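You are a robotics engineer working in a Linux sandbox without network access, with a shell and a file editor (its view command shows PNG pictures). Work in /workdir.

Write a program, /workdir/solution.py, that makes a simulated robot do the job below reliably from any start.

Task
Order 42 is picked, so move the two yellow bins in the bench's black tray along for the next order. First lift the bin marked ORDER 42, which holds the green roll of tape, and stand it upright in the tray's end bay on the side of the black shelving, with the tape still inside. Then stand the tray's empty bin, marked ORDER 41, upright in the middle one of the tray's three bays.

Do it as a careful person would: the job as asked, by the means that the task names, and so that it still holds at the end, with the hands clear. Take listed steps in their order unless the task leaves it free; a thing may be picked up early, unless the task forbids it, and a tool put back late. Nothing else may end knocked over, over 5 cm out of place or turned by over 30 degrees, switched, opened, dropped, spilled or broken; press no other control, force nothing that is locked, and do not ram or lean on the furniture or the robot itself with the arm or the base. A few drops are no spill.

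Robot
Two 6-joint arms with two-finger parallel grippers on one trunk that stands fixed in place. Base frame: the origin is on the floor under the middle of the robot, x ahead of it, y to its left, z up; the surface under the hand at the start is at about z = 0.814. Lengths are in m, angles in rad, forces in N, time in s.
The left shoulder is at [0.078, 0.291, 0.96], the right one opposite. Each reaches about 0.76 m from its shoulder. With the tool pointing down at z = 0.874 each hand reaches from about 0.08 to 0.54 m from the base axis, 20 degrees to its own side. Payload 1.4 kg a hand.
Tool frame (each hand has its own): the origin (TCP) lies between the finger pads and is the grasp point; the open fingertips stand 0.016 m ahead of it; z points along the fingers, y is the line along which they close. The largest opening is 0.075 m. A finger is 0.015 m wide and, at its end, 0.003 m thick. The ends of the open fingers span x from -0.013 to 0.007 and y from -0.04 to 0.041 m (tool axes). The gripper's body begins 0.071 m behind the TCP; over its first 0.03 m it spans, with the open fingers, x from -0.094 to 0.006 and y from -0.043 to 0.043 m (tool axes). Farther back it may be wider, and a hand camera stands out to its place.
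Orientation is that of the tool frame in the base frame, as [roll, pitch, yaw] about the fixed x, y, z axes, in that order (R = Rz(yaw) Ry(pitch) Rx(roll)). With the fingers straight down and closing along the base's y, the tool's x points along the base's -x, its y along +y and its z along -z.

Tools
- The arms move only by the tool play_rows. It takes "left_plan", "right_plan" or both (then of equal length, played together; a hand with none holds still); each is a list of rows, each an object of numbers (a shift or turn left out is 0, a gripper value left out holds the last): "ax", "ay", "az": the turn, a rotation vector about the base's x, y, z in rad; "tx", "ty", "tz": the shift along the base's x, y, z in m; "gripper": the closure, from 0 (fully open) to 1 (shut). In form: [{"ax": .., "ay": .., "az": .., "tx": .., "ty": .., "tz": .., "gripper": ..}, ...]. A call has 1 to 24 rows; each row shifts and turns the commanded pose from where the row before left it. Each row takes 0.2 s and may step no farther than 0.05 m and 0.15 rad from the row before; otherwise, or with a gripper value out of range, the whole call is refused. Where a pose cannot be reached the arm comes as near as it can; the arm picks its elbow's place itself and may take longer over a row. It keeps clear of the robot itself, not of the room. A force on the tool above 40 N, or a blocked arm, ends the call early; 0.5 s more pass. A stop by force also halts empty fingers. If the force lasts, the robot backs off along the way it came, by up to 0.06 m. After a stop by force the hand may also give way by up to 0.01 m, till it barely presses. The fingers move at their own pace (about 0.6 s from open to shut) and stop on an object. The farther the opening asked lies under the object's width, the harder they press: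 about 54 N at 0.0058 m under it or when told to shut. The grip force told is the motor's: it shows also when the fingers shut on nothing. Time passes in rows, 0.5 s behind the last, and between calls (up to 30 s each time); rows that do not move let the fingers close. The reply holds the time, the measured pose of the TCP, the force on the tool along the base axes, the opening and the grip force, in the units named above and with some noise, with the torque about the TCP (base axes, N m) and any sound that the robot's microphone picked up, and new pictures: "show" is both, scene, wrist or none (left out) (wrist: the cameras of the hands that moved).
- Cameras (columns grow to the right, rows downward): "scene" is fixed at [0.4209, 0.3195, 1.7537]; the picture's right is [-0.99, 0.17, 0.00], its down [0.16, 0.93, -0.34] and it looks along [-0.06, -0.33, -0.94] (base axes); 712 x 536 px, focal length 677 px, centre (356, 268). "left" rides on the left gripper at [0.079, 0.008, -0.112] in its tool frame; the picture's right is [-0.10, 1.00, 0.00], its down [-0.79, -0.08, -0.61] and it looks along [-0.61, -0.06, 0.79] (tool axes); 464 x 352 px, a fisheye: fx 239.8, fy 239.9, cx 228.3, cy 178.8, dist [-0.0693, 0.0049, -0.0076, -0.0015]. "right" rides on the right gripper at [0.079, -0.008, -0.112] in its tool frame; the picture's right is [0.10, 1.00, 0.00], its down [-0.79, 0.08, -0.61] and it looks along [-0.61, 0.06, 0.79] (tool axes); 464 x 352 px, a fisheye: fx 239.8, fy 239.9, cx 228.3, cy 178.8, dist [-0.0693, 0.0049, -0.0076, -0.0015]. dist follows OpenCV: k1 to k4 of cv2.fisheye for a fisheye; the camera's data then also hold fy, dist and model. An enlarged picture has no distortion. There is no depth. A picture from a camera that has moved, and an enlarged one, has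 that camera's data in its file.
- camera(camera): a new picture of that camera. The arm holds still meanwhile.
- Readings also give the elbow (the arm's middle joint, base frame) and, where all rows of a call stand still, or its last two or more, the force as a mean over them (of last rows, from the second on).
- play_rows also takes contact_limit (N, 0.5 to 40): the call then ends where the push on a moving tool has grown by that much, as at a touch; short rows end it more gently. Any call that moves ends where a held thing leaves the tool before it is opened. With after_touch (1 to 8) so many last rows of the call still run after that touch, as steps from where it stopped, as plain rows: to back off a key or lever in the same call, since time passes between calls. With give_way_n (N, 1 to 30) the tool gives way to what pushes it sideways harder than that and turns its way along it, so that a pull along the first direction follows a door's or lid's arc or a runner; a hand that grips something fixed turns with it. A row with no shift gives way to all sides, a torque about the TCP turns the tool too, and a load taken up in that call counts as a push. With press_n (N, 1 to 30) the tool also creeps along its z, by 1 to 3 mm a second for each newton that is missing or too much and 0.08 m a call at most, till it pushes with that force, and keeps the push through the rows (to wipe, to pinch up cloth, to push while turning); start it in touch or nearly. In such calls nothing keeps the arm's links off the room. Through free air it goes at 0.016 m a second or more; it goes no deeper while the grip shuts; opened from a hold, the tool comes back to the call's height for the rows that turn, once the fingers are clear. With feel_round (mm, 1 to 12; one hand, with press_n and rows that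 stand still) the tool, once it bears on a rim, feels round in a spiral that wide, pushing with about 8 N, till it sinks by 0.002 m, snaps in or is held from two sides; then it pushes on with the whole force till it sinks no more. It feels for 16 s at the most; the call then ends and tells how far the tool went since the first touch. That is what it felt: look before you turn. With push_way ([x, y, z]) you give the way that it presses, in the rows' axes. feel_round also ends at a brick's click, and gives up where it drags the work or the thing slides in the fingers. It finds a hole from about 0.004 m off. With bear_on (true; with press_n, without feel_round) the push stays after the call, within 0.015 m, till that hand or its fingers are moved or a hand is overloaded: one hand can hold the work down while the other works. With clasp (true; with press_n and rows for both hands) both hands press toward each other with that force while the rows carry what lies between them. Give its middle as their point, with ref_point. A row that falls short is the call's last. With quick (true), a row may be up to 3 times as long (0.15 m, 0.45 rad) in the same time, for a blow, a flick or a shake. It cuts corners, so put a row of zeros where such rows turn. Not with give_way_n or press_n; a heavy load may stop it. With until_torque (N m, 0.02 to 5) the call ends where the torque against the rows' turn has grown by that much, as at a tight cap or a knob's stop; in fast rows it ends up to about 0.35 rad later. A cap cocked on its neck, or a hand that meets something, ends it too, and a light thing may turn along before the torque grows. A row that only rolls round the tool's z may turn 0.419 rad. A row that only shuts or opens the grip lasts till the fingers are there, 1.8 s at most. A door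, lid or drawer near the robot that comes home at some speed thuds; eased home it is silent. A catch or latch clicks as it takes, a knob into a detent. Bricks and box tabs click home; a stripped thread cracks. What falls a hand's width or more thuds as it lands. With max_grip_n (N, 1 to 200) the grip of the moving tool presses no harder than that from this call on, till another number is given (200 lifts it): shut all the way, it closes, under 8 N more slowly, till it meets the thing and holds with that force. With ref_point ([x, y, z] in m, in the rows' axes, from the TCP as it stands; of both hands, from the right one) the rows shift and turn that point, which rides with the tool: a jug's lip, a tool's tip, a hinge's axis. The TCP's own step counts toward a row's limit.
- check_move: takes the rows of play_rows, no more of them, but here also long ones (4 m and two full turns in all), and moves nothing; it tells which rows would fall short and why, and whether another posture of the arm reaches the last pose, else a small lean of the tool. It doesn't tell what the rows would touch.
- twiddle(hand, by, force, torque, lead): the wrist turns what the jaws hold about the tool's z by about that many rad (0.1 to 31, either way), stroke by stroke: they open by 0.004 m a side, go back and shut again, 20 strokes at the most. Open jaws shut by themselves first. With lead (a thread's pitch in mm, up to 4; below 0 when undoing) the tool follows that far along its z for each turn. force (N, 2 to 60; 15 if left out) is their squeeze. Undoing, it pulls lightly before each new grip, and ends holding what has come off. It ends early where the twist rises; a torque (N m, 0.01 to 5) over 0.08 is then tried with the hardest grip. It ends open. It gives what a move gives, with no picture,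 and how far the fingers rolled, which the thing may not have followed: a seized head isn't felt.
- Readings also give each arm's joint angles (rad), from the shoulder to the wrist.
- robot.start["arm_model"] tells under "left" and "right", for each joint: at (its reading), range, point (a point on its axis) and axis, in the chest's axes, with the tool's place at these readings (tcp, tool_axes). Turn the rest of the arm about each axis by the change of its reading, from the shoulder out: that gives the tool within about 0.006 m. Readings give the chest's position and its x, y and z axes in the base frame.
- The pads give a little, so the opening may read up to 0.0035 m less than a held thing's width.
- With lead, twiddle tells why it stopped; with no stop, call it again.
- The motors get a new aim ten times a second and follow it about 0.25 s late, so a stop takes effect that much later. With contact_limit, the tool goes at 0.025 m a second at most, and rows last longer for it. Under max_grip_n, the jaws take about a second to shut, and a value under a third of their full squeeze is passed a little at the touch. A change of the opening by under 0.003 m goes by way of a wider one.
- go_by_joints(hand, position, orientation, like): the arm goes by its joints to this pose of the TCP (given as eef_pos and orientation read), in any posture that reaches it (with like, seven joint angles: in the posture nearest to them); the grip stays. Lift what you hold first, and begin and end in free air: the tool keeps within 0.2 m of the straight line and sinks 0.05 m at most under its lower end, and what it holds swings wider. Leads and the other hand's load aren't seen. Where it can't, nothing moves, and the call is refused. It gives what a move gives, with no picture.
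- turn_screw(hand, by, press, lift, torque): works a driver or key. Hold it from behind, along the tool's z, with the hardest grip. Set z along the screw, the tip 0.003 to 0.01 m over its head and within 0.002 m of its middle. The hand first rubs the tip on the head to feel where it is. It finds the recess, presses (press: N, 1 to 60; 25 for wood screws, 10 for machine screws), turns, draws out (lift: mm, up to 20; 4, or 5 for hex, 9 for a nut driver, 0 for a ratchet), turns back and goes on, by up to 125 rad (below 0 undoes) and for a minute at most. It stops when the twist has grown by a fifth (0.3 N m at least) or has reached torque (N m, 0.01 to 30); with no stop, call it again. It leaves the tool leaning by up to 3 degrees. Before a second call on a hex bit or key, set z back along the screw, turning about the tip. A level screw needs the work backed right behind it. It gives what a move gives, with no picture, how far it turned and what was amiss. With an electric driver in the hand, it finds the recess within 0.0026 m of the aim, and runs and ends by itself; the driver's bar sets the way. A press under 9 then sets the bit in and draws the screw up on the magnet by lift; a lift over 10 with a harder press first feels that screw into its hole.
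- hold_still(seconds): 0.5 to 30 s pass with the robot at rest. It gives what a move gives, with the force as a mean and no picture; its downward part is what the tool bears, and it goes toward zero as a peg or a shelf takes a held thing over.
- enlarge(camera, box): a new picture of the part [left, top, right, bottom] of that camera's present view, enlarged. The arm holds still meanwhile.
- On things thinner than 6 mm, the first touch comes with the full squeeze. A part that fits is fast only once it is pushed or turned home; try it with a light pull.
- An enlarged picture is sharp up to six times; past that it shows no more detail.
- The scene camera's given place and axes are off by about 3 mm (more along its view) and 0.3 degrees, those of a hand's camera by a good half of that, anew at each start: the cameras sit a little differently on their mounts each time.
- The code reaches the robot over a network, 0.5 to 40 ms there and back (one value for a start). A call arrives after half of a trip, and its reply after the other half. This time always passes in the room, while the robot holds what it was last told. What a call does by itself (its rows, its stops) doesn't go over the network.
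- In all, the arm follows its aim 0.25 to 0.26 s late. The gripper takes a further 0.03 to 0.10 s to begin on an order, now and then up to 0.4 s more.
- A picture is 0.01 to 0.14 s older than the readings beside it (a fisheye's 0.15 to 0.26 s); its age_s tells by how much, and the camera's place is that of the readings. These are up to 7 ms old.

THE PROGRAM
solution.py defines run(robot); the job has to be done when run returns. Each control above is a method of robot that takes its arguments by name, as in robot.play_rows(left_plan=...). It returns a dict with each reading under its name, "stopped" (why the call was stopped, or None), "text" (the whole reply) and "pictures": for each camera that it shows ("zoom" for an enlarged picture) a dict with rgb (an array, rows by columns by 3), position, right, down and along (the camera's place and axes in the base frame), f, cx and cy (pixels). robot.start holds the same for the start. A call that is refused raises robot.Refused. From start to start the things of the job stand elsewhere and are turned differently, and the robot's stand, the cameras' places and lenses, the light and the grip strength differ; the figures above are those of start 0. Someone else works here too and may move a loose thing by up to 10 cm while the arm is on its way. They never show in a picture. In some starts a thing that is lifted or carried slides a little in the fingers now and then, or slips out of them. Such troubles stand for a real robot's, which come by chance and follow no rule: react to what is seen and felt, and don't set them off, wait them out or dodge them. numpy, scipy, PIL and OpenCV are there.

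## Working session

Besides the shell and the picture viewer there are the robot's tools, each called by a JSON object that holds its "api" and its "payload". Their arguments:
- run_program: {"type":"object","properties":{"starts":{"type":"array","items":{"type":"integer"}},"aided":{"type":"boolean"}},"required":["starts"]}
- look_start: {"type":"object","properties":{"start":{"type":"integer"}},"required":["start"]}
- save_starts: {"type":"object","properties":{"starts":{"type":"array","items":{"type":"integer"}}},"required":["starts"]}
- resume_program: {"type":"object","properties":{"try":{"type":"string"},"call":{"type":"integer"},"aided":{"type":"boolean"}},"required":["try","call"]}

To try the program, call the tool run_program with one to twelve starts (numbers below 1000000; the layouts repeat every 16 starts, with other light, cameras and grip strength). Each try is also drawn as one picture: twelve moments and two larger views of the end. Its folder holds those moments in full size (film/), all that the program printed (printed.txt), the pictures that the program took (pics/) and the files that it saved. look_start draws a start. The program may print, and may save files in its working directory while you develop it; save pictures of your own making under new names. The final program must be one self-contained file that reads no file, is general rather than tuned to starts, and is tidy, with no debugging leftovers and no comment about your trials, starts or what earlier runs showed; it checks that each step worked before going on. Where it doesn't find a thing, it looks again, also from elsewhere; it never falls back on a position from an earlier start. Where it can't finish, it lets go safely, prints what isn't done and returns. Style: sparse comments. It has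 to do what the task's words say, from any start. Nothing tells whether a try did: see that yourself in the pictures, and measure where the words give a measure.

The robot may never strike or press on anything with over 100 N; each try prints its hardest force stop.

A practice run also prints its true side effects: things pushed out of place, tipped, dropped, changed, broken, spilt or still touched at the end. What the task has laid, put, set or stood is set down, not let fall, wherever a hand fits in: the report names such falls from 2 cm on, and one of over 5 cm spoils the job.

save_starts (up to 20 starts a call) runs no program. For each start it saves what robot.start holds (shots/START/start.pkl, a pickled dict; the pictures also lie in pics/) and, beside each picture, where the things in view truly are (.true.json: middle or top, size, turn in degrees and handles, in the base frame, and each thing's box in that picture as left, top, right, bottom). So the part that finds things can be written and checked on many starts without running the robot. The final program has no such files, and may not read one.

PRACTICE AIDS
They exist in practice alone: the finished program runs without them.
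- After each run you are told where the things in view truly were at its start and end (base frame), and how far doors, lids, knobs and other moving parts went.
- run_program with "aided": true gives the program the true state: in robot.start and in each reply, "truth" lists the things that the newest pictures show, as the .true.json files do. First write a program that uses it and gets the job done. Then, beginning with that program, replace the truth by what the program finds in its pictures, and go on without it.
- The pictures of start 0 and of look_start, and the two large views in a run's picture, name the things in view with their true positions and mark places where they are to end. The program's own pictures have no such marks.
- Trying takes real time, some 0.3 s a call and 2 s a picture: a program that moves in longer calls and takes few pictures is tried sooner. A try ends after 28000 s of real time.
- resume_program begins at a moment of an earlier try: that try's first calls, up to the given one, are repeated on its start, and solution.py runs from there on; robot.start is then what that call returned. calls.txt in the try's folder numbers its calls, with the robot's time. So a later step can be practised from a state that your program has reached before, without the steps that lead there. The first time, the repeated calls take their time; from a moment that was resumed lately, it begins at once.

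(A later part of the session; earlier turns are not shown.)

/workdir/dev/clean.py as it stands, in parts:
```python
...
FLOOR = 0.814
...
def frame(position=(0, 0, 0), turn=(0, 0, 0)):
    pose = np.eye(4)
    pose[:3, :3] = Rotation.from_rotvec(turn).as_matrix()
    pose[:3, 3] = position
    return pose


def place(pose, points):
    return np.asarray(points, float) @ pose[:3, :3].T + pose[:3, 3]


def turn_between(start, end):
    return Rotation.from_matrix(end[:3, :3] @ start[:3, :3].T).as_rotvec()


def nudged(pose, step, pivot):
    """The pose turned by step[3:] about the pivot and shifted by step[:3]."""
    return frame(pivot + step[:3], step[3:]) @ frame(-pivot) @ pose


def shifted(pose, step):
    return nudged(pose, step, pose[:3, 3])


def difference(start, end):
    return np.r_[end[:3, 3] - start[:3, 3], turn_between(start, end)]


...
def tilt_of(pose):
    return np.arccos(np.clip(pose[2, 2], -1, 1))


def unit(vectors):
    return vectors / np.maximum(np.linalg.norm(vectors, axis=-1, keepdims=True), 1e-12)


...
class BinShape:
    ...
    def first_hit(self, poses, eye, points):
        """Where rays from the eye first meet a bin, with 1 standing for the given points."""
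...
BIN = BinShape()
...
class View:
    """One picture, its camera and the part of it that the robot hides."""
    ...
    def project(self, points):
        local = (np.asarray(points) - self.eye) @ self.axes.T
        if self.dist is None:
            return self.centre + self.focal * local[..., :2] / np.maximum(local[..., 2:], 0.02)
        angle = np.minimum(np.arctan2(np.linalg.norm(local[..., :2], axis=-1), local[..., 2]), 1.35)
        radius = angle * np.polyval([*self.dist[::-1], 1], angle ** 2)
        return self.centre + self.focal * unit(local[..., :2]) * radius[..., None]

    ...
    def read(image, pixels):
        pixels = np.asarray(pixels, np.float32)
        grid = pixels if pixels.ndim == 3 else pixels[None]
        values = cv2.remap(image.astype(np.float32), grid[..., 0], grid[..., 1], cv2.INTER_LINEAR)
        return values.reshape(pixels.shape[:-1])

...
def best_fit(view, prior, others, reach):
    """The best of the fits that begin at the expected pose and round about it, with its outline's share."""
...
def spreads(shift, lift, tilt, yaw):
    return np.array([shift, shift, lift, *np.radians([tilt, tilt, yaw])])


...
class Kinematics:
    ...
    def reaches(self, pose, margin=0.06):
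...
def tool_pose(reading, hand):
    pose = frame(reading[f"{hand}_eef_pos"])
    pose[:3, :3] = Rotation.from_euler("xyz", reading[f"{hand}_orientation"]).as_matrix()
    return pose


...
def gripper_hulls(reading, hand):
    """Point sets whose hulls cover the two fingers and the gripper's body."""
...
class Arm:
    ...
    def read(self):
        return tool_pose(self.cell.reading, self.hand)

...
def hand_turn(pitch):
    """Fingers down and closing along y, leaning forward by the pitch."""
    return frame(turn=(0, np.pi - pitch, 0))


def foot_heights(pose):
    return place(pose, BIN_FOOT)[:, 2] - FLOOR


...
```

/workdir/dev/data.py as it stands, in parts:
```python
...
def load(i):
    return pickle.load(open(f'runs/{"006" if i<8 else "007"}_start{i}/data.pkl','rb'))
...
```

View /tmp/m.png

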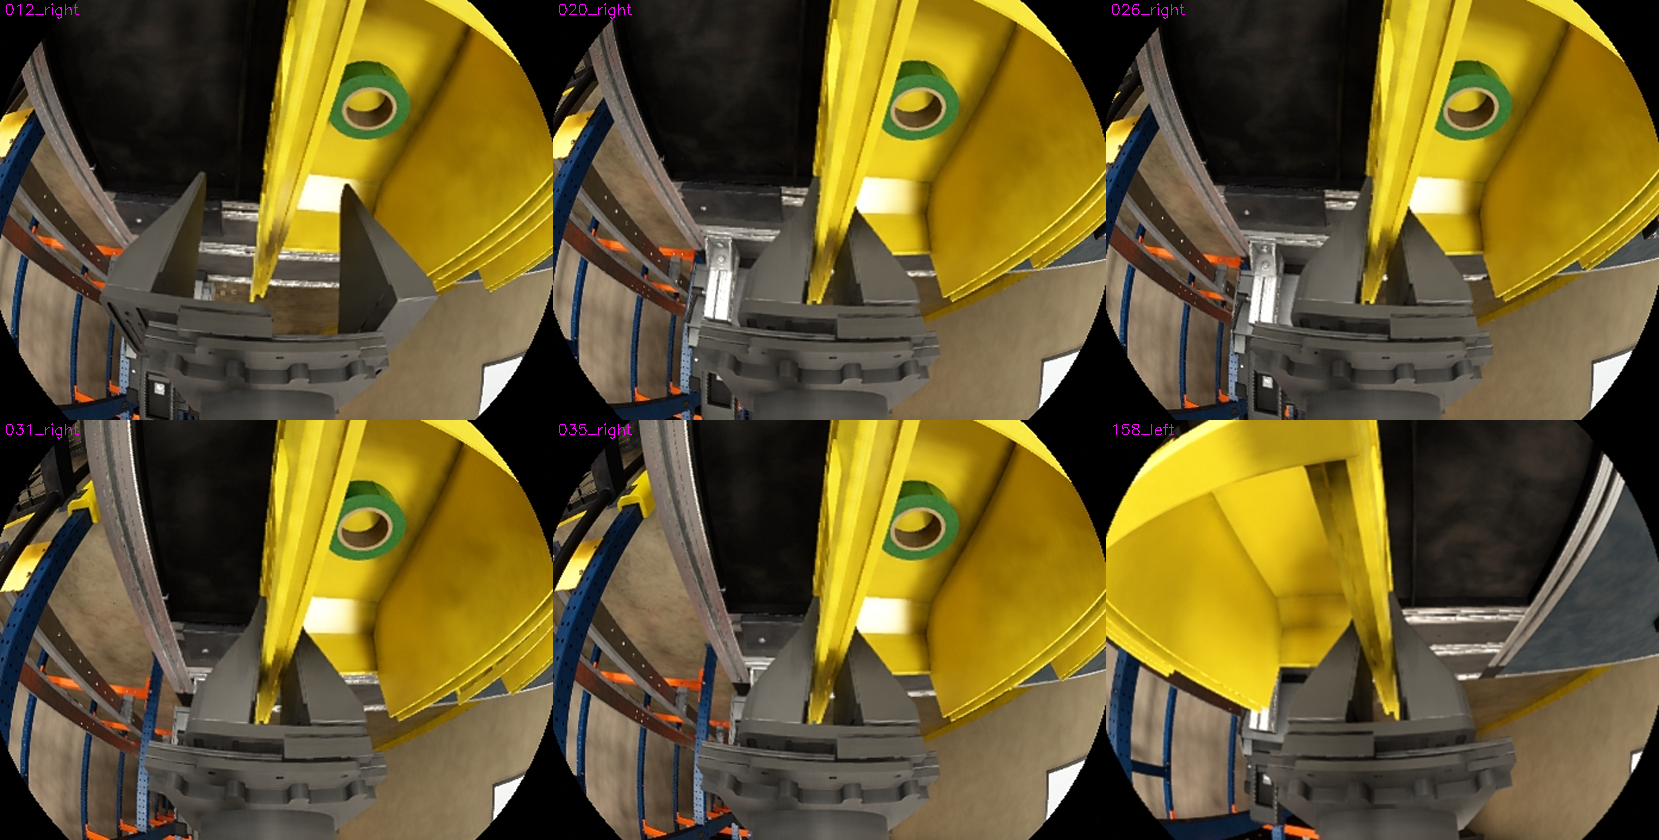

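```bash
cd /workdir && cat > dev/t6.py <<'E'
import sys,pickle,time,glob
sys.path.insert(0,'dev')
from clean import *
from scipy.ndimage import map_coordinates
np.set_printoptions(suppress=True,linewidth=200)
def f6(d): return '[' + ' '.join(f'{v*1000:5.1f}' for v in d[:3]) + ' | ' + ' '.join(f'{np.degrees(v):5.1f}' for v in d[3:]) + ']'
def rays(view,pixels):
    flat=(pixels-view.centre)/view.focal
    angles=np.linspace(0,1.35,100)
    angle=np.interp(np.linalg.norm(flat,axis=1),angles*np.polyval([*view.dist[::-1],1],angles**2),angles)
    return np.c_[unit(flat)*np.sin(angle)[:,None],np.cos(angle)]@view.axes
def relief(view,blur):
    paint=view.paint
    def smooth(s): return cv2.GaussianBlur(paint*view.free,(0,0),s)/np.maximum(cv2.GaussianBlur(view.free,(0,0),s),1e-3)
    detail=smooth(blur)-smooth(2.5*blur)
    return detail/np.sqrt(cv2.GaussianBlur(detail**2,(0,0),4*blur)+0.02**2)
BLURS=(6,3,1.5)
class Likeness:
    def __init__(s,view,pose):
        rows,cols=np.nonzero(view.free[::3,::3]*cv2.erode(1-view.green.astype(np.uint8),np.ones((21,21)))[::3,::3])
        pixels=3.0*np.c_[cols,rows]
        r=rays(view,pixels)
        depth=np.full(view.free[::3,::3].shape,np.inf,np.float32)
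        depth[rows,cols]=BIN.first_hit([pose],view.eye,view.eye+r)
        depth=cv2.erode(depth,np.ones((3,3)))[rows,cols]
        on=depth<1
        s.points=place(np.linalg.inv(pose),view.eye+r[on]*depth[on,None])
        s.values=[view.read(relief(view,b),pixels[on]) for b in BLURS]
    def follow(s,view,prior):
        guess,pivot,spread=prior
        step=np.zeros(6)
        for blur,values in zip(BLURS,s.values):
            image=relief(view,blur)
            def pixels(step): return view.project(place(nudged(guess,step*spread,pivot),s.points))
            keep=view.read(view.free,pixels(step))>0.9
            def seen(step): return map_coordinates(image,pixels(step)[keep].T[::-1],order=1)
            step=least_squares(lambda st:np.r_[(seen(st)-values[keep])*0.3,0.3*st],step,loss='soft_l1',f_scale=0.15,diff_step=None,max_nfev=20).x
        return nudged(guess,step*spread,pivot),np.corrcoef(seen(step),values[keep])[0,1]
def mkview(pic,reading,hand):
    v=View(pic,gripper_hulls(reading,hand))
    rgb=np.asarray(pic['rgb'],np.float32)
    v.paint=(np.log(rgb[...,:2].mean(2)*v.yellow+40)).astype(np.float32)
    return v
def tbin(tr,c):
    t=[t for t in tr if t['name']=='parts bin']
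    return min(t,key=lambda t:np.linalg.norm(np.array(t['centre'])-c))
if __name__=='__main__':
  for run_ in sys.argv[1:]:
    print('==',run_)
    L=pickle.load(open(run_+'/log.pkl','rb'))
    reading=L[0][2]; ref=None
    for i,(n,kw,r) in enumerate(L):
        if n=='play_rows': reading=r
        if n=='camera' and kw['camera']!='scene':
            hand=kw['camera']; tool=tool_pose(reading,hand); v=mkview(r['pictures'][hand],reading,hand)
            side=1 if hand=='left' else -1
            if reading[hand+'_finger_gap']>0.05:
                if tool[2,3]>0.95: continue
                t=tbin(r['truth'],tool[:3,3]-[0,side*0.065,0.04])
                if t['tilt']>1: ref=None; continue
                true=frame((*t['centre'][:2],t['foot_top_z'][0]),(0,0,np.radians(t['yaw']+90)))
                others=[frame((*u['centre'][:2],FLOOR),(0,0,np.radians(u['yaw']+90))) for u in r['truth'] if u['name']=='parts bin' and u is not t and u['centre'][2]<1]
                seen,share=best_fit(v,(true,tool[:3,3],spreads(0.008,0.008,3,3)),others,20)
                err=difference(tool,true@np.linalg.inv(seen)@tool)
                ref=Likeness(v,seen); held=np.linalg.inv(tool)@seen
                G=np.linalg.inv(held)
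                print(i,hand,'ref',f6(np.r_[G[:3,3],turn_between(hand_turn(0),G)]),f'{share:.2f}',len(ref.points))
            elif ref is not None:
                t0=time.time()
                seen,sc=ref.follow(v,(tool@held,tool[:3,3],np.array([.01,.004,.01,*np.radians([3,6,2])])))
                held=np.linalg.inv(tool)@seen; G=np.linalg.inv(held)
                p=shifted(tool,err)@held; c=place(p,(0,0,.0635)); t=tbin(r['truth'],c)
                print(i,hand,'   ',f6(np.r_[G[:3,3],turn_between(hand_turn(0),G)]),f'{sc:.2f} d',((c-t['centre'])*1000).round(),f"tilt {np.degrees(tilt_of(p)):.1f}/{t['tilt']} foot {foot_heights(p).min()*1000:.0f}/{(t['foot_top_z'][0]-FLOOR)*1000:.0f}  {time.time()-t0:.1f}s")
E
python3 dev/t6.py runs/009_start5 runs/009_start2 runs/009_start8 runs/009_start9 runs/009_start14 runs/008_start3
```

```text
== runs/009_start5
11 right ref [ -5.5 -66.2 103.1 |   0.7 -21.7   0.3] 0.99 4158
18 right     [ -5.5 -64.8  99.6 |   2.3 -21.8  -0.2] 0.64 d [-1.  2.  0.] tilt 1.1/2 foot 33/31  0.2s
23 right     [ -6.6 -65.2  99.8 |   2.5 -22.1  -0.8] 0.63 d [1. 0. 1.] tilt 2.6/3 foot 21/17  0.2s
27 right     [ -8.1 -65.3  98.7 |   2.8 -22.1  -0.9] 0.62 d [ 2. -2. -0.] tilt 4.0/4 foot 17/15  0.3s
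30 right     [ -8.3 -64.4  98.2 |   3.3 -22.5  -0.8] 0.60 d [ 3. -3.  0.] tilt 1.8/1 foot 33/33  0.2s
46 right ref [ -5.8 -67.4 103.7 |   1.7 -22.3   1.2] 0.94 4130
54 right     [ -5.6 -66.9  98.4 |   3.7 -21.6   0.4] 0.79 d [-1.  3.  1.] tilt 1.6/2 foot 44/40  0.2s
115 left ref [-17.9  62.4 108.5 |   0.0 -26.9   0.2] 0.96 4936
123 left     [-20.6  62.6 104.6 |  -1.7 -26.3   0.2] 0.52 d [ 1. -2. -1.] tilt 1.5/4 foot 27/25  0.3s
127 left     [-20.7  62.3 103.8 |  -2.2 -25.7   0.3] 0.52 d [ 3.  0. -0.] tilt 1.4/1 foot 33/34  0.3s
132 left     [-20.7  61.6 102.0 |  -2.7 -25.5   0.3] 0.49 d [ 1. -0.  2.] tilt 0.9/1 foot 33/31  0.2s
135 left     [-21.1  61.3 100.5 |  -3.1 -24.3   0.4] 0.46 d [2. 2. 3.] tilt 1.5/1 foot 33/32  0.2s
== runs/009_start2
11 right ref [ -4.9 -64.6 110.4 |  -0.3 -21.6   0.3] 0.99 4186
19 right     [-11.0 -64.3 102.1 |   0.8 -22.0  -0.1] 0.52 d [ 2.  1. -1.] tilt 1.6/3 foot 25/25  0.3s
22 right     [-10.2 -64.1 100.7 |   1.5 -21.6  -0.1] 0.54 d [ 2.  1. -0.] tilt 0.7/1 foot 31/31  0.3s
26 right     [ -9.0 -63.0 100.5 |   1.5 -22.0  -0.1] 0.49 d [ 1. -0. -2.] tilt 1.5/2 foot 27/27  0.2s
30 right     [-10.0 -62.8 100.2 |   1.8 -22.2  -0.3] 0.47 d [-0.  1. -3.] tilt 1.5/1 foot 31/35  0.2s
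33 right     [ -9.1 -63.1 100.5 |   1.5 -21.8  -0.1] 0.46 d [-1.  1. -2.] tilt 1.4/1 foot 26/29  0.2s
36 right     [-10.5 -62.8  99.6 |   1.9 -22.5  -0.2] 0.46 d [ 0. -0. -2.] tilt 3.4/1 foot 28/34  0.3s
39 right     [-11.4 -62.6 100.2 |   1.7 -23.1   0.0] 0.44 d [ 1.  0. -3.] tilt 5.9/3 foot 14/19  0.2s
65 left ref [ -4.4  64.7 108.5 |  -0.3 -22.7  -0.1] 0.99 4837
72 left     [ -2.8  63.4 108.2 |  -1.4 -24.0   0.3] 0.27 d [-6. -3. -3.] tilt 2.4/4 foot 21/24  0.2s
75 left     [ -2.8  62.9 103.9 |  -2.9 -23.4   0.7] 0.44 d [-6. -0. -1.] tilt 1.4/1 foot 32/34  0.3s
80 left     [ -3.3  62.7 102.0 |  -3.6 -22.4   1.0] 0.45 d [-5. -1.  1.] tilt 0.5/1 foot 34/34  0.2s
84 left     [ -5.0  63.3 100.8 |  -4.3 -21.6   0.5] 0.59 d [-2.  0.  2.] tilt 0.8/1 foot 33/30  0.3s
== runs/009_start8
11 right ref [ -8.0 -66.0 105.6 |   2.1 -21.9   0.5] 0.94 4135
20 right     [ -7.0 -63.8 101.3 |   4.0 -21.8  -0.3] 0.80 d [ 0. -1.  1.] tilt 2.8/3 foot 30/28  0.2s
24 right     [ -6.9 -63.9 101.1 |   4.2 -21.9  -0.4] 0.78 d [-0.  0.  0.] tilt 0.9/1 foot 34/33  0.2s
27 right     [ -6.9 -64.0 101.3 |   4.3 -22.0  -0.7] 0.78 d [-0.  0. -0.] tilt 1.1/1 foot 34/34  0.2s
44 left ref [ -6.1  62.7 104.0 |  -0.6 -22.3   0.3] 0.93 4997
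53 left     [ -6.4  62.7 101.7 |  -2.0 -20.0   0.7] 0.31 d [-5. -2. -3.] tilt 2.1/5 foot 26/21  0.3s
57 left     [ -6.7  62.1  97.3 |  -3.0 -18.3   0.9] 0.48 d [-4.  1. -2.] tilt 0.5/1 foot 35/36  0.3s
60 left     [ -8.4  63.3  96.2 |  -4.2 -18.1   1.0] 0.56 d [-3. -6.  1.] tilt 0.6/1 foot 32/30  0.3s
66 left     [ -8.7  62.8  96.1 |  -4.1 -17.8   0.5] 0.58 d [-0. -8.  6.] tilt 0.3/2 foot 32/24  0.3s
70 left     [ -9.4  62.7  95.1 |  -4.2 -17.0   0.4] 0.61 d [-0. -7.  6.] tilt 1.8/1 foot 34/30  0.3s
== runs/009_start9
11 right ref [ -8.2 -65.7 101.7 |   1.8 -22.2   0.6] 0.90 4152
20 right     [ -6.5 -62.8 102.3 |   4.0 -21.9  -0.4] 0.81 d [ 2. -0.  2.] tilt 3.7/4 foot 23/21  0.2s
23 right     [ -6.6 -62.7 102.0 |   4.2 -22.0  -0.4] 0.83 d [1. 0. 2.] tilt 1.2/1 foot 33/30  0.2s
26 right     [ -6.9 -62.6 102.0 |   4.4 -21.9  -0.8] 0.78 d [ 2. -1.  1.] tilt 0.3/0 foot 36/35  0.2s
29 right     [ -8.2 -62.9 101.3 |   4.5 -18.7  -0.8] 0.73 d [ 2. -3. -1.] tilt 2.6/4 foot 30/27  0.3s
33 right     [ -9.4 -62.9 101.7 |   4.5 -18.1  -0.6] 0.75 d [ 4. -2. -3.] tilt 1.1/0 foot 31/35  0.3s
50 left ref [ -3.1  63.1 105.2 |  -0.2 -22.4  -0.0] 0.97 4841
58 left     [ -2.3  60.9 101.0 |  -2.4 -22.1   0.4] 0.44 d [-7. -1. -2.] tilt 2.7/4 foot 26/24  0.3s
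61 left     [ -3.9  60.3  99.2 |  -2.9 -21.4   0.6] 0.50 d [-6. -1. -2.] tilt 1.9/1 foot 28/32  0.2s
64 left     [ -6.0  60.3  98.6 |  -3.0 -20.3   0.6] 0.47 d [-4. -5. -1.] tilt 1.1/1 foot 28/29  0.2s
67 left     [ -4.9  60.1  97.3 |  -3.6 -20.3   0.7] 0.50 d [-6. -7.  2.] tilt 1.0/1 foot 29/28  0.3s
== runs/009_start14
11 right ref [ -9.2 -66.2 102.6 |   1.9 -22.3   0.9] 0.92 4134
17 right     [ -9.1 -64.8  99.7 |   3.5 -22.3   0.0] 0.83 d [-0.  2.  1.] tilt 1.9/2 foot 30/28  0.2s
22 right     [ -9.2 -64.6  99.2 |   3.8 -22.3  -0.3] 0.83 d [ 2. -3.  0.] tilt 0.6/0 foot 36/37  0.2s
25 right     [ -8.8 -64.6  99.4 |   4.0 -22.2  -0.3] 0.75 d [ 3. -5. -0.] tilt 1.1/1 foot 30/30  0.2s
28 right     [ -8.9 -65.0  98.9 |   4.1 -22.3  -0.4] 0.75 d [ 3. -5.  0.] tilt 1.5/0 foot 29/31  0.2s
47 left ref [ -4.3  65.0 106.5 |  -0.0 -22.8   0.2] 0.99 4707
54 left     [ -6.1  62.1 103.1 |  -2.0 -22.6   0.6] 0.57 d [-2. -1. -1.] tilt 2.4/4 foot 25/25  0.3s
57 left     [ -8.2  61.9 101.3 |  -2.8 -22.4   0.9] 0.55 d [-0.  0.  0.] tilt 1.3/0 foot 36/37  0.3s
61 left     [ -6.5  61.7 100.4 |  -2.9 -22.2   0.9] 0.54 d [-3. -2.  2.] tilt 1.0/0 foot 36/36  0.2s
64 left     [ -7.7  61.7 100.9 |  -2.9 -22.2   0.7] 0.52 d [-1. -3.  3.] tilt 1.4/0 foot 33/31  0.2s
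== runs/008_start3
11 right ref [ -5.1 -66.3 108.3 |   0.3 -20.9   0.2] 0.91 4038
20 right     [ -6.5 -62.3 101.2 |   2.6 -21.1  -0.2] 0.53 d [-1.  2.  1.] tilt 2.7/4 foot 24/21  0.2s
24 right     [ -7.6 -61.8 100.8 |   3.0 -21.7  -0.3] 0.54 d [ 2. -1.  1.] tilt 0.9/1 foot 29/30  0.2s
27 right     [ -9.1 -61.9  99.5 |   3.5 -21.8  -0.5] 0.52 d [ 3. -2. -1.] tilt 1.2/1 foot 32/33  0.2s
32 right     [ -9.3 -62.2  99.3 |   3.7 -22.0  -0.9] 0.56 d [ 1.  1. -1.] tilt 1.1/0 foot 27/30  0.2s
37 right     [ -8.7 -62.5 100.4 |   3.4 -21.7  -0.7] 0.53 d [ 1. -1. -2.] tilt 0.7/1 foot 26/27  0.2s
54 left ref [ -2.8  64.6 106.6 |  -0.5 -22.2   0.0] 0.95 4796
62 left     [ -4.0  62.8 103.3 |  -2.4 -22.0   0.4] 0.50 d [-2. -1. -0.] tilt 2.2/4 foot 23/22  0.3s
67 left     [ -6.3  62.7 101.7 |  -2.6 -18.8   0.5] 0.59 d [ 1. -1.  0.] tilt 3.1/3 foot 25/23  0.3s
72 left     [ -6.3  61.7  94.2 |  -3.7 -19.4   0.6] 0.40 d [-2.  0.  5.] tilt 0.6/5 foot 36/21  0.3s
75 left     [ -8.1  61.2  94.0 |  -4.0 -19.3   0.5] 0.36 d [2. 3. 5.] tilt 4.8/0 foot 25/27  0.2s
78 left     [ -9.1  61.4  93.8 |  -4.3 -19.3   0.8] 0.32 d [2. 1. 6.] tilt 4.9/1 foot 26/26  0.2s
```

```bash
cd /workdir && cat > dev/t7.py <<'E'
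from t6 import *
def load(run_,idx):
    L=pickle.load(open(run_+'/log.pkl','rb')); out=[]
    reading=L[0][2]
    for i,(n,kw,r) in enumerate(L):
        if n=='play_rows': reading=r
        if i in idx: h=kw['camera']; out.append((r['pictures'][h],mkview(r['pictures'][h],reading,h)))
    return out
rows=[]
for run_,idx in (('runs/008_start3',(54,62,72)),('runs/009_start2',(11,19,39))):
    a=load(run_,idx)
    rows.append(np.hstack([p['rgb'][:,:,::-1] for p,v in a]))
    rows.append(np.hstack([cv2.cvtColor(np.clip(128+80*relief(v,1.5)*v.free,0,255).astype(np.uint8),cv2.COLOR_GRAY2BGR) for p,v in a]))
cv2.imwrite('/tmp/m.png',np.vstack(rows))
E
cd /workdir && python3 dev/t7.py
```

```text
(no output)
```

View /tmp/m.png

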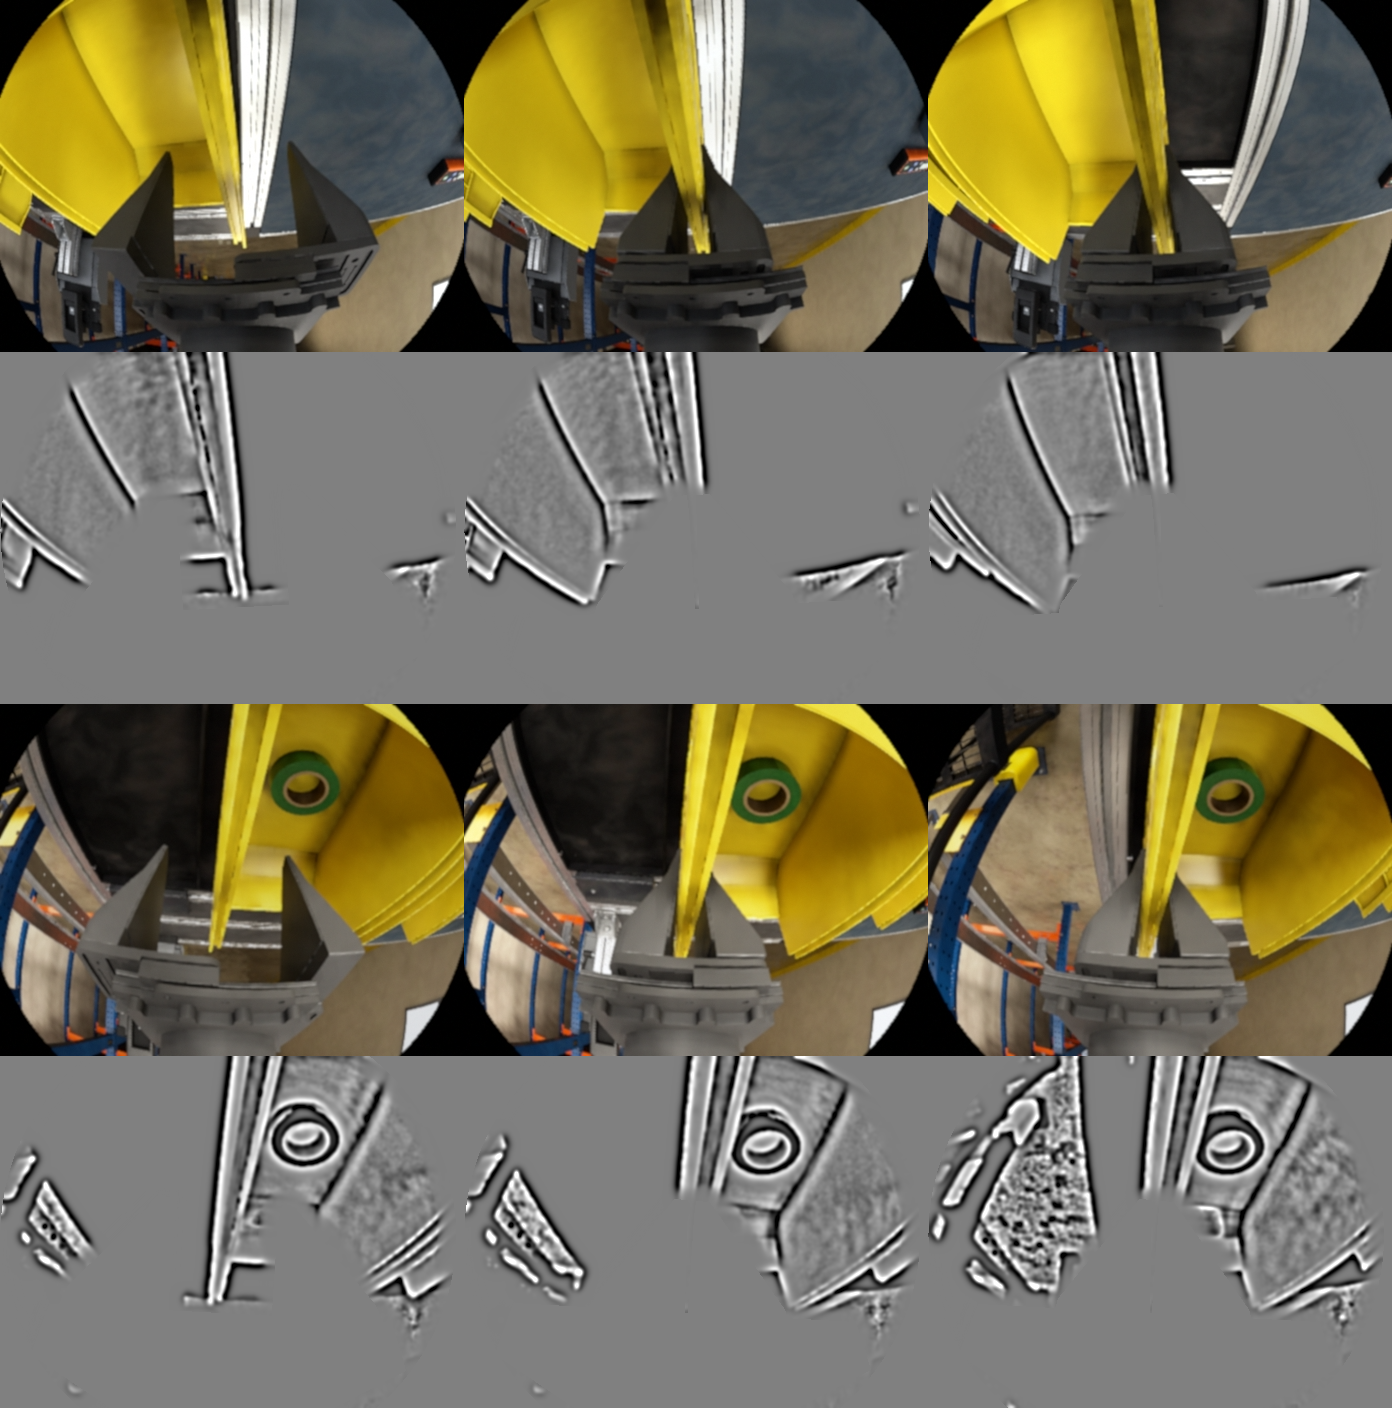

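```bash
cd /workdir && cat > dev/t8.py <<'E'
from t6 import *
import t6
class Likeness:
    def __init__(s,view,pose):
        rows,cols=np.nonzero(view.free[::2,::2]*cv2.erode(1-view.green.astype(np.uint8),np.ones((31,31)))[::2,::2])
        pixels=2.0*np.c_[cols,rows]
        r=rays(view,pixels)
        depth=np.full(view.free[::2,::2].shape,np.inf,np.float32)
        depth[rows,cols]=BIN.first_hit([pose],view.eye,view.eye+r)
        depth=cv2.erode(depth,np.ones((5,5)))[rows,cols]
        strong=view.read(cv2.dilate(np.abs(relief(view,1.5)),np.ones((5,5))),pixels)>0.6
        on=(depth<1)&strong
        s.points=place(np.linalg.inv(pose),view.eye+r[on]*depth[on,None])
        s.values=[view.read(relief(view,b),pixels[on]) for b in BLURS]
    def follow(s,view,prior):
        guess,pivot,spread=prior
        best=None
        images=[relief(view,b) for b in BLURS]
        def pixels(step): return view.project(place(nudged(guess,step*spread,pivot),s.points))
        for first in (0,1,-1,2,-2):
          step=np.eye(6)[4]*first
          for image,values in zip(images,s.values):
            keep=view.read(view.free,pixels(step))>0.9
            def seen(step): return map_coordinates(image,pixels(step)[keep].T[::-1],order=1)
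            step=least_squares(lambda st:np.r_[(seen(st)-values[keep])*0.3,0.5*st],step,loss='soft_l1',f_scale=0.15,max_nfev=20).x
          sc=np.corrcoef(seen(step),values[keep])[0,1]
          if best is None or sc>best[1]: best=(nudged(guess,step*spread,pivot),sc)
          if sc>0.8: break
        return best
if __name__=='__main__':
  for run_ in sys.argv[1:]:
    print('==',run_)
    L=pickle.load(open(run_+'/log.pkl','rb'))
    reading=L[0][2]; ref=None
    for i,(n,kw,r) in enumerate(L):
        if n=='play_rows':
            hand='left' if 'left_plan' in kw else 'right'
            reading=r
            if kw[hand+'_plan'][0].get('gripper')==1 and ref is not None: held=np.linalg.inv(shifted(tool_pose(r,hand),err))@true
        if n=='camera' and kw['camera']!='scene':
            hand=kw['camera']; tool=tool_pose(reading,hand); v=mkview(r['pictures'][hand],reading,hand)
            side=1 if hand=='left' else -1
            if reading[hand+'_finger_gap']>0.05:
                if tool[2,3]>0.95: continue
                t=tbin(r['truth'],tool[:3,3]-[0,side*0.065,0.04])
                if t['tilt']>1: ref=None; continue
                true=frame((*t['centre'][:2],t['foot_top_z'][0]),(0,0,np.radians(t['yaw']+90)))
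                others=[frame((*u['centre'][:2],FLOOR),(0,0,np.radians(u['yaw']+90))) for u in r['truth'] if u['name']=='parts bin' and u is not t and u['centre'][2]<1]
                seen,share=best_fit(v,(true,tool[:3,3],spreads(0.008,0.008,3,3)),others,20)
                err=difference(tool,true@np.linalg.inv(seen)@tool); ref=0
            elif ref is not None:
                t0=time.time()
                if ref==0:
                    held=np.linalg.inv(tool)@nudged(tool@held,np.r_[0,0,0,side*np.radians(2),0,0],tool[:3,3])
                    ref=Likeness(v,tool@held)
                seen,sc=ref.follow(v,(tool@held,tool[:3,3],np.array([.01,.002,.01,*np.radians([2,5,1])])))
                held=np.linalg.inv(tool)@seen; G=np.linalg.inv(held)
                p=shifted(tool,err)@held; c=place(p,(0,0,.0635)); t=tbin(r['truth'],c)
                print(i,hand,'   ',f6(np.r_[G[:3,3],turn_between(hand_turn(0),G)]),f'{sc:.2f} d',((c-t['centre'])*1000).round(),f"tilt {np.degrees(tilt_of(p)):.1f}/{t['tilt']} foot {foot_heights(p).min()*1000:.0f}/{(t['foot_top_z'][0]-FLOOR)*1000:.0f}  {time.time()-t0:.1f}s",len(ref.points))
E
python3 dev/t8.py runs/009_start5 runs/009_start2 runs/009_start8 runs/009_start9 runs/009_start14 runs/008_start3
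```

```text
== runs/009_start5
18 right     [ -4.4 -62.7  99.2 |   3.7 -21.7  -0.7] 1.00 d [-2. -1. -1.] tilt 2.6/2 foot 30/31  0.3s 3730
23 right     [ -4.1 -62.7 100.2 |   3.6 -22.0  -0.7] 0.96 d [-1. -3. -0.] tilt 2.9/3 foot 18/17  0.3s 3730
27 right     [ -4.6 -62.7  99.2 |   3.7 -21.9  -0.6] 0.90 d [-1. -5. -1.] tilt 4.2/4 foot 15/15  0.2s 3730
30 right     [ -4.1 -62.5  99.3 |   3.8 -21.9  -0.7] 0.87 d [-1. -5. -1.] tilt 1.4/1 foot 31/33  0.2s 3730
54 right     [ -6.8 -64.9  99.0 |   4.2 -22.1   0.2] 1.00 d [0. 0. 0.] tilt 2.2/2 foot 42/40  0.4s 4009
123 left     [-18.6  63.6 101.5 |  -2.8 -26.0   0.7] 1.00 d [-1. -2.  1.] tilt 2.5/4 foot 28/25  0.3s 3406
127 left     [-18.5  63.6 102.0 |  -2.8 -26.0   0.7] 0.95 d [ 0. -1.  1.] tilt 0.7/1 foot 35/34  0.2s 3406
132 left     [-18.7  63.4 101.5 |  -2.9 -26.0   0.7] 0.88 d [-2. -2.  2.] tilt 0.9/1 foot 33/31  0.2s 3406
135 left     [-18.5  63.3 102.1 |  -2.7 -26.0   0.7] 0.79 d [-2. -0.  1.] tilt 0.6/1 foot 34/32  1.1s 3406
== runs/009_start2
19 right     [ -8.1 -63.3 100.1 |   2.1 -21.2  -0.1] 1.00 d [-0. -0.  0.] tilt 2.5/3 foot 26/25  0.2s 3250
22 right     [ -8.1 -63.5  99.7 |   2.2 -21.2  -0.2] 0.92 d [ 0. -0. -0.] tilt 0.6/1 foot 31/31  0.2s 3250
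26 right     [ -8.1 -63.4  99.6 |   2.4 -21.1  -0.2] 0.89 d [ 0. -0. -2.] tilt 1.9/2 foot 27/27  0.2s 3250
30 right     [ -7.9 -63.1  99.5 |   2.6 -21.3  -0.2] 0.83 d [-2.  1. -3.] tilt 0.3/1 foot 33/35  0.2s 3250
33 right     [ -7.9 -63.3  99.4 |   2.6 -21.3  -0.2] 0.84 d [-2.  1. -2.] tilt 0.3/1 foot 28/29  0.2s 3250
36 right     [ -7.8 -63.3  99.6 |   2.6 -21.5  -0.1] 0.89 d [-2. -0. -3.] tilt 2.3/1 foot 30/34  0.2s 3250
39 right     [ -7.8 -63.0  99.6 |   2.5 -21.4  -0.2] 0.88 d [-2.  0. -3.] tilt 4.1/3 foot 17/19  0.2s 3250
72 left     [ -7.3  64.4 101.7 |  -2.5 -22.0   0.8] 1.00 d [-0. -4.  2.] tilt 2.2/4 foot 28/24  0.4s 3849
75 left     [ -7.8  64.4 101.7 |  -2.5 -22.2   0.8] 0.93 d [ 0. -2.  2.] tilt 0.8/1 foot 36/34  0.2s 3849
80 left     [ -7.5  64.4 101.6 |  -2.6 -22.0   0.7] 0.90 d [-1. -4.  2.] tilt 1.0/1 foot 35/34  0.3s 3849
84 left     [ -8.0  64.3 101.3 |  -2.7 -22.0   0.7] 0.89 d [ 0. -2.  3.] tilt 0.8/1 foot 33/30  0.2s 3849
== runs/009_start8
20 right     [ -6.5 -64.4 102.4 |   3.0 -22.1  -0.3] 1.00 d [-0.  1.  0.] tilt 1.8/3 foot 31/28  0.3s 3485
24 right     [ -6.6 -64.5 102.7 |   3.1 -22.3  -0.3] 0.91 d [-1.  2.  0.] tilt 2.0/1 foot 32/33  0.2s 3485
27 right     [ -7.0 -64.5 102.8 |   3.2 -22.1  -0.4] 0.89 d [-0.  2. -0.] tilt 2.3/1 foot 33/34  0.2s 3485
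53 left     [ -9.8  62.7 101.4 |  -3.3 -22.0   0.7] 1.00 d [-3. -1. -5.] tilt 2.7/5 foot 26/21  0.3s 3500
57 left     [-10.5  62.8 101.0 |  -3.2 -21.9   0.7] 0.95 d [-2. -0. -6.] tilt 4.1/1 foot 25/36  0.2s 3500
60 left     [-10.8  62.6 101.4 |  -3.3 -22.0   0.6] 0.91 d [-3. -6. -4.] tilt 4.2/1 foot 21/30  0.2s 3500
66 left     [-11.0  62.5 101.2 |  -3.3 -22.2   0.6] 0.88 d [-2. -8.  1.] tilt 4.6/2 foot 19/24  0.2s 3500
70 left     [-10.5  62.6 100.7 |  -3.3 -21.9   0.6] 0.87 d [-3. -8.  0.] tilt 4.3/1 foot 24/30  0.2s 3500
== runs/009_start9
20 right     [ -5.9 -64.5 103.8 |   2.6 -22.0  -0.9] 0.99 d [0. 2. 2.] tilt 2.4/4 foot 24/21  0.3s 2814
23 right     [ -5.9 -64.3 103.5 |   2.8 -22.1  -0.9] 0.96 d [-1.  3.  2.] tilt 0.3/1 foot 34/30  0.2s 2814
26 right     [ -6.0 -63.8 103.5 |   2.8 -22.2  -0.9] 0.82 d [-0.  1.  1.] tilt 1.4/0 foot 34/35  0.2s 2814
29 right     [ -7.8 -64.4 101.7 |   3.2 -17.9  -1.3] 0.71 d [ 1. -0.  0.] tilt 3.6/4 foot 28/27  0.9s 2814
33 right     [ -7.5 -64.5 102.1 |   3.2 -17.5  -1.2] 0.81 d [ 1.  0. -2.] tilt 0.3/0 foot 33/35  0.2s 2814
58 left     [ -8.2  64.3  99.7 |  -2.8 -21.6   0.6] 1.00 d [-1. -5. -2.] tilt 3.0/4 foot 27/24  0.2s 2834
61 left     [-10.7  64.0  99.9 |  -2.8 -21.8   0.8] 0.89 d [ 1. -4. -3.] tilt 2.3/1 foot 27/32  0.2s 2834
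64 left     [-12.3  64.3 100.2 |  -2.8 -21.8   0.7] 0.85 d [ 1. -9. -2.] tilt 2.5/1 foot 24/29  0.2s 2834
67 left     [-13.0  64.2  99.7 |  -3.0 -21.5   0.7] 0.88 d [  1. -11.   0.] tilt 2.4/1 foot 24/28  0.2s 2834
== runs/009_start14
17 right     [ -8.8 -64.2 100.2 |   4.5 -22.5   0.3] 1.00 d [-0.  0. -1.] tilt 2.9/2 foot 27/28  0.2s 3120
22 right     [ -8.9 -64.0 100.1 |   4.7 -22.5   0.2] 0.90 d [ 2. -4. -2.] tilt 1.1/0 foot 34/37  0.2s 3120
25 right     [ -8.9 -64.1 100.6 |   4.8 -22.3   0.2] 0.85 d [ 4. -6. -2.] tilt 1.7/1 foot 27/30  0.2s 3120
28 right     [ -8.8 -64.2 100.1 |   4.8 -22.4   0.3] 0.85 d [ 4. -6. -2.] tilt 2.1/0 foot 26/31  0.2s 3120
54 left     [ -7.9  64.1 100.2 |  -2.6 -22.1   0.6] 0.99 d [ 0. -3.  1.] tilt 2.9/4 foot 28/25  0.3s 3080
57 left     [ -8.6  64.1 100.3 |  -2.6 -22.0   0.7] 0.93 d [ 1. -2.  1.] tilt 1.4/0 foot 37/37  0.2s 3080
61 left     [ -8.5  64.0 100.0 |  -2.7 -22.0   0.7] 0.90 d [-0. -5.  2.] tilt 1.2/0 foot 37/36  0.2s 3080
64 left     [ -8.3  64.1 100.5 |  -2.6 -22.0   0.4] 0.85 d [-0. -5.  3.] tilt 1.6/0 foot 34/31  0.2s 3080
== runs/008_start3
20 right     [ -7.8 -64.2 101.5 |   2.3 -21.3  -0.5] 0.99 d [0. 4. 1.] tilt 2.6/4 foot 24/21  0.2s 3147
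24 right     [ -8.0 -63.7 101.8 |   2.4 -21.5  -0.5] 0.92 d [2. 2. 0.] tilt 1.2/1 foot 29/30  0.2s 3147
27 right     [ -8.1 -64.1 101.0 |   2.7 -21.4  -0.8] 0.77 d [ 1.  1. -1.] tilt 1.8/1 foot 31/33  0.8s 3147
32 right     [ -8.3 -63.9 101.4 |   2.6 -21.5  -0.7] 0.83 d [-0.  3. -2.] tilt 1.2/0 foot 26/30  0.2s 3147
37 right     [ -8.0 -64.3 101.9 |   2.5 -21.4  -0.6] 0.81 d [ 0.  1. -3.] tilt 1.0/1 foot 25/27  0.1s 3147
62 left     [ -6.1  64.1 100.2 |  -2.6 -21.3   0.5] 1.00 d [ 1. -3.  3.] tilt 2.4/4 foot 26/22  0.2s 3296
67 left     [ -8.2  64.5  99.1 |  -2.8 -18.9   0.5] 0.89 d [ 3. -2.  3.] tilt 3.0/3 foot 27/23  0.2s 3296
72 left     [-11.5  64.6  98.6 |  -2.9 -14.9   0.5] 0.73 d [ 6. -3.  2.] tilt 4.0/5 foot 26/21  1.0s 3296
75 left     [-25.7  64.4  98.6 |  -2.9 -14.5   0.4] 0.77 d [22. -0.  2.] tilt 0.7/0 foot 29/27  1.0s 3296
78 left     [-27.1  64.5  98.1 |  -3.0 -14.7   0.5] 0.81 d [23. -2.  4.] tilt 1.5/1 foot 29/26  0.2s 3296
```

View /workdir/runs/009_start5/film.png

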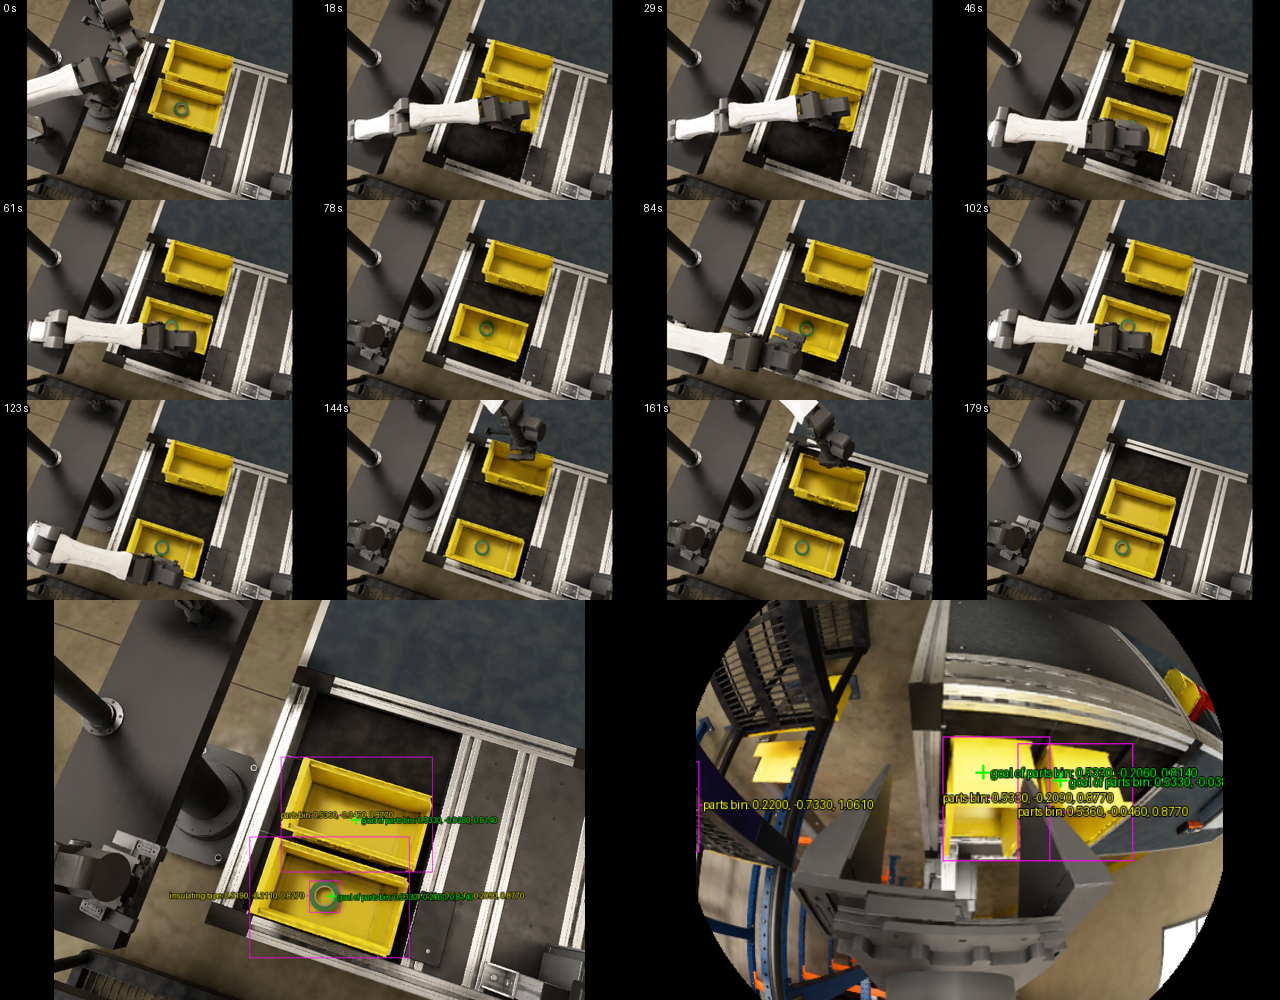

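```bash
cd /workdir && cat > dev/t9.py <<'E'
from t6 import *
L=pickle.load(open('runs/009_start5/log.pkl','rb'))
K=Kinematics(L[0][2],'right')
for pitch in (0,10,20,30,40):
  for x in (0.2,0.25,0.3,0.35):
    zs=[z for z in np.arange(1.1,1.5,0.05) if K.reaches(frame((x,-0.15,z))@hand_turn(np.radians(pitch)))]
    print(pitch,x,np.round(zs,2))
import json
for s in range(16):
    d=pickle.load(open(f'shots/{s}/start.pkl','rb')) if __import__('os').path.exists(f'shots/{s}/start.pkl') else None
    if d: print(s,np.round(d['pictures']['scene']['position'],2),d['pictures']['scene']['f'],d['chest position'])
E
python3 dev/t9.py
```

```text
0 0.2 []
0 0.25 []
0 0.3 []
0 0.35 []
10 0.2 []
10 0.25 []
10 0.3 []
10 0.35 []
20 0.2 []
20 0.25 []
20 0.3 []
20 0.35 []
30 0.2 []
30 0.25 [1.1]
30 0.3 [1.1]
30 0.35 [1.1]
40 0.2 []
40 0.25 [1.1]
40 0.3 [1.1  1.15]
40 0.35 [1.1  1.15]
0 [0.42 0.32 1.75] 676.8 [-0.0001, 0.0, 0.96]
1 [ 0.4  -0.09  1.79] 736.3 [-0.0001, 0.0001, 0.9601]
2 [ 0.12 -0.18  1.71] 736.3 [0.0, 0.0001, 0.96]
3 [0.7  0.02 1.76] 736.3 [-0.0, -0.0, 0.9599]
4 [0.73 0.13 1.74] 736.3 [0.0001, -0.0001, 0.9601]
5 [ 0.51 -0.22  1.78] 615.3 [0.0001, 0.0001, 0.96]
6 [0.62 0.05 1.77] 727.0 [-0.0001, 0.0002, 0.9597]
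7 [0.63 0.07 1.77] 736.3 [-0.0001, -0.0, 0.96]
8 [ 0.48 -0.05  1.81] 563.1 [-0.0, -0.0, 0.9601]
9 [ 0.58 -0.25  1.76] 544.8 [-0.0001, -0.0002, 0.9601]
10 [ 0.4  -0.01  1.79] 657.1 [0.0, 0.0001, 0.9599]
11 [ 0.45 -0.19  1.76] 708.6 [0.0, 0.0001, 0.9602]
12 [0.49 0.11 1.78] 736.3 [-0.0002, 0.0, 0.9598]
13 [ 0.6  -0.1   1.78] 596.4 [-0.0001, 0.0, 0.96]
14 [0.32 0.21 1.77] 736.3 [0.0, 0.0001, 0.9601]
15 [ 0.69 -0.05  1.76] 706.8 [0.0002, 0.0001, 0.9599]
```

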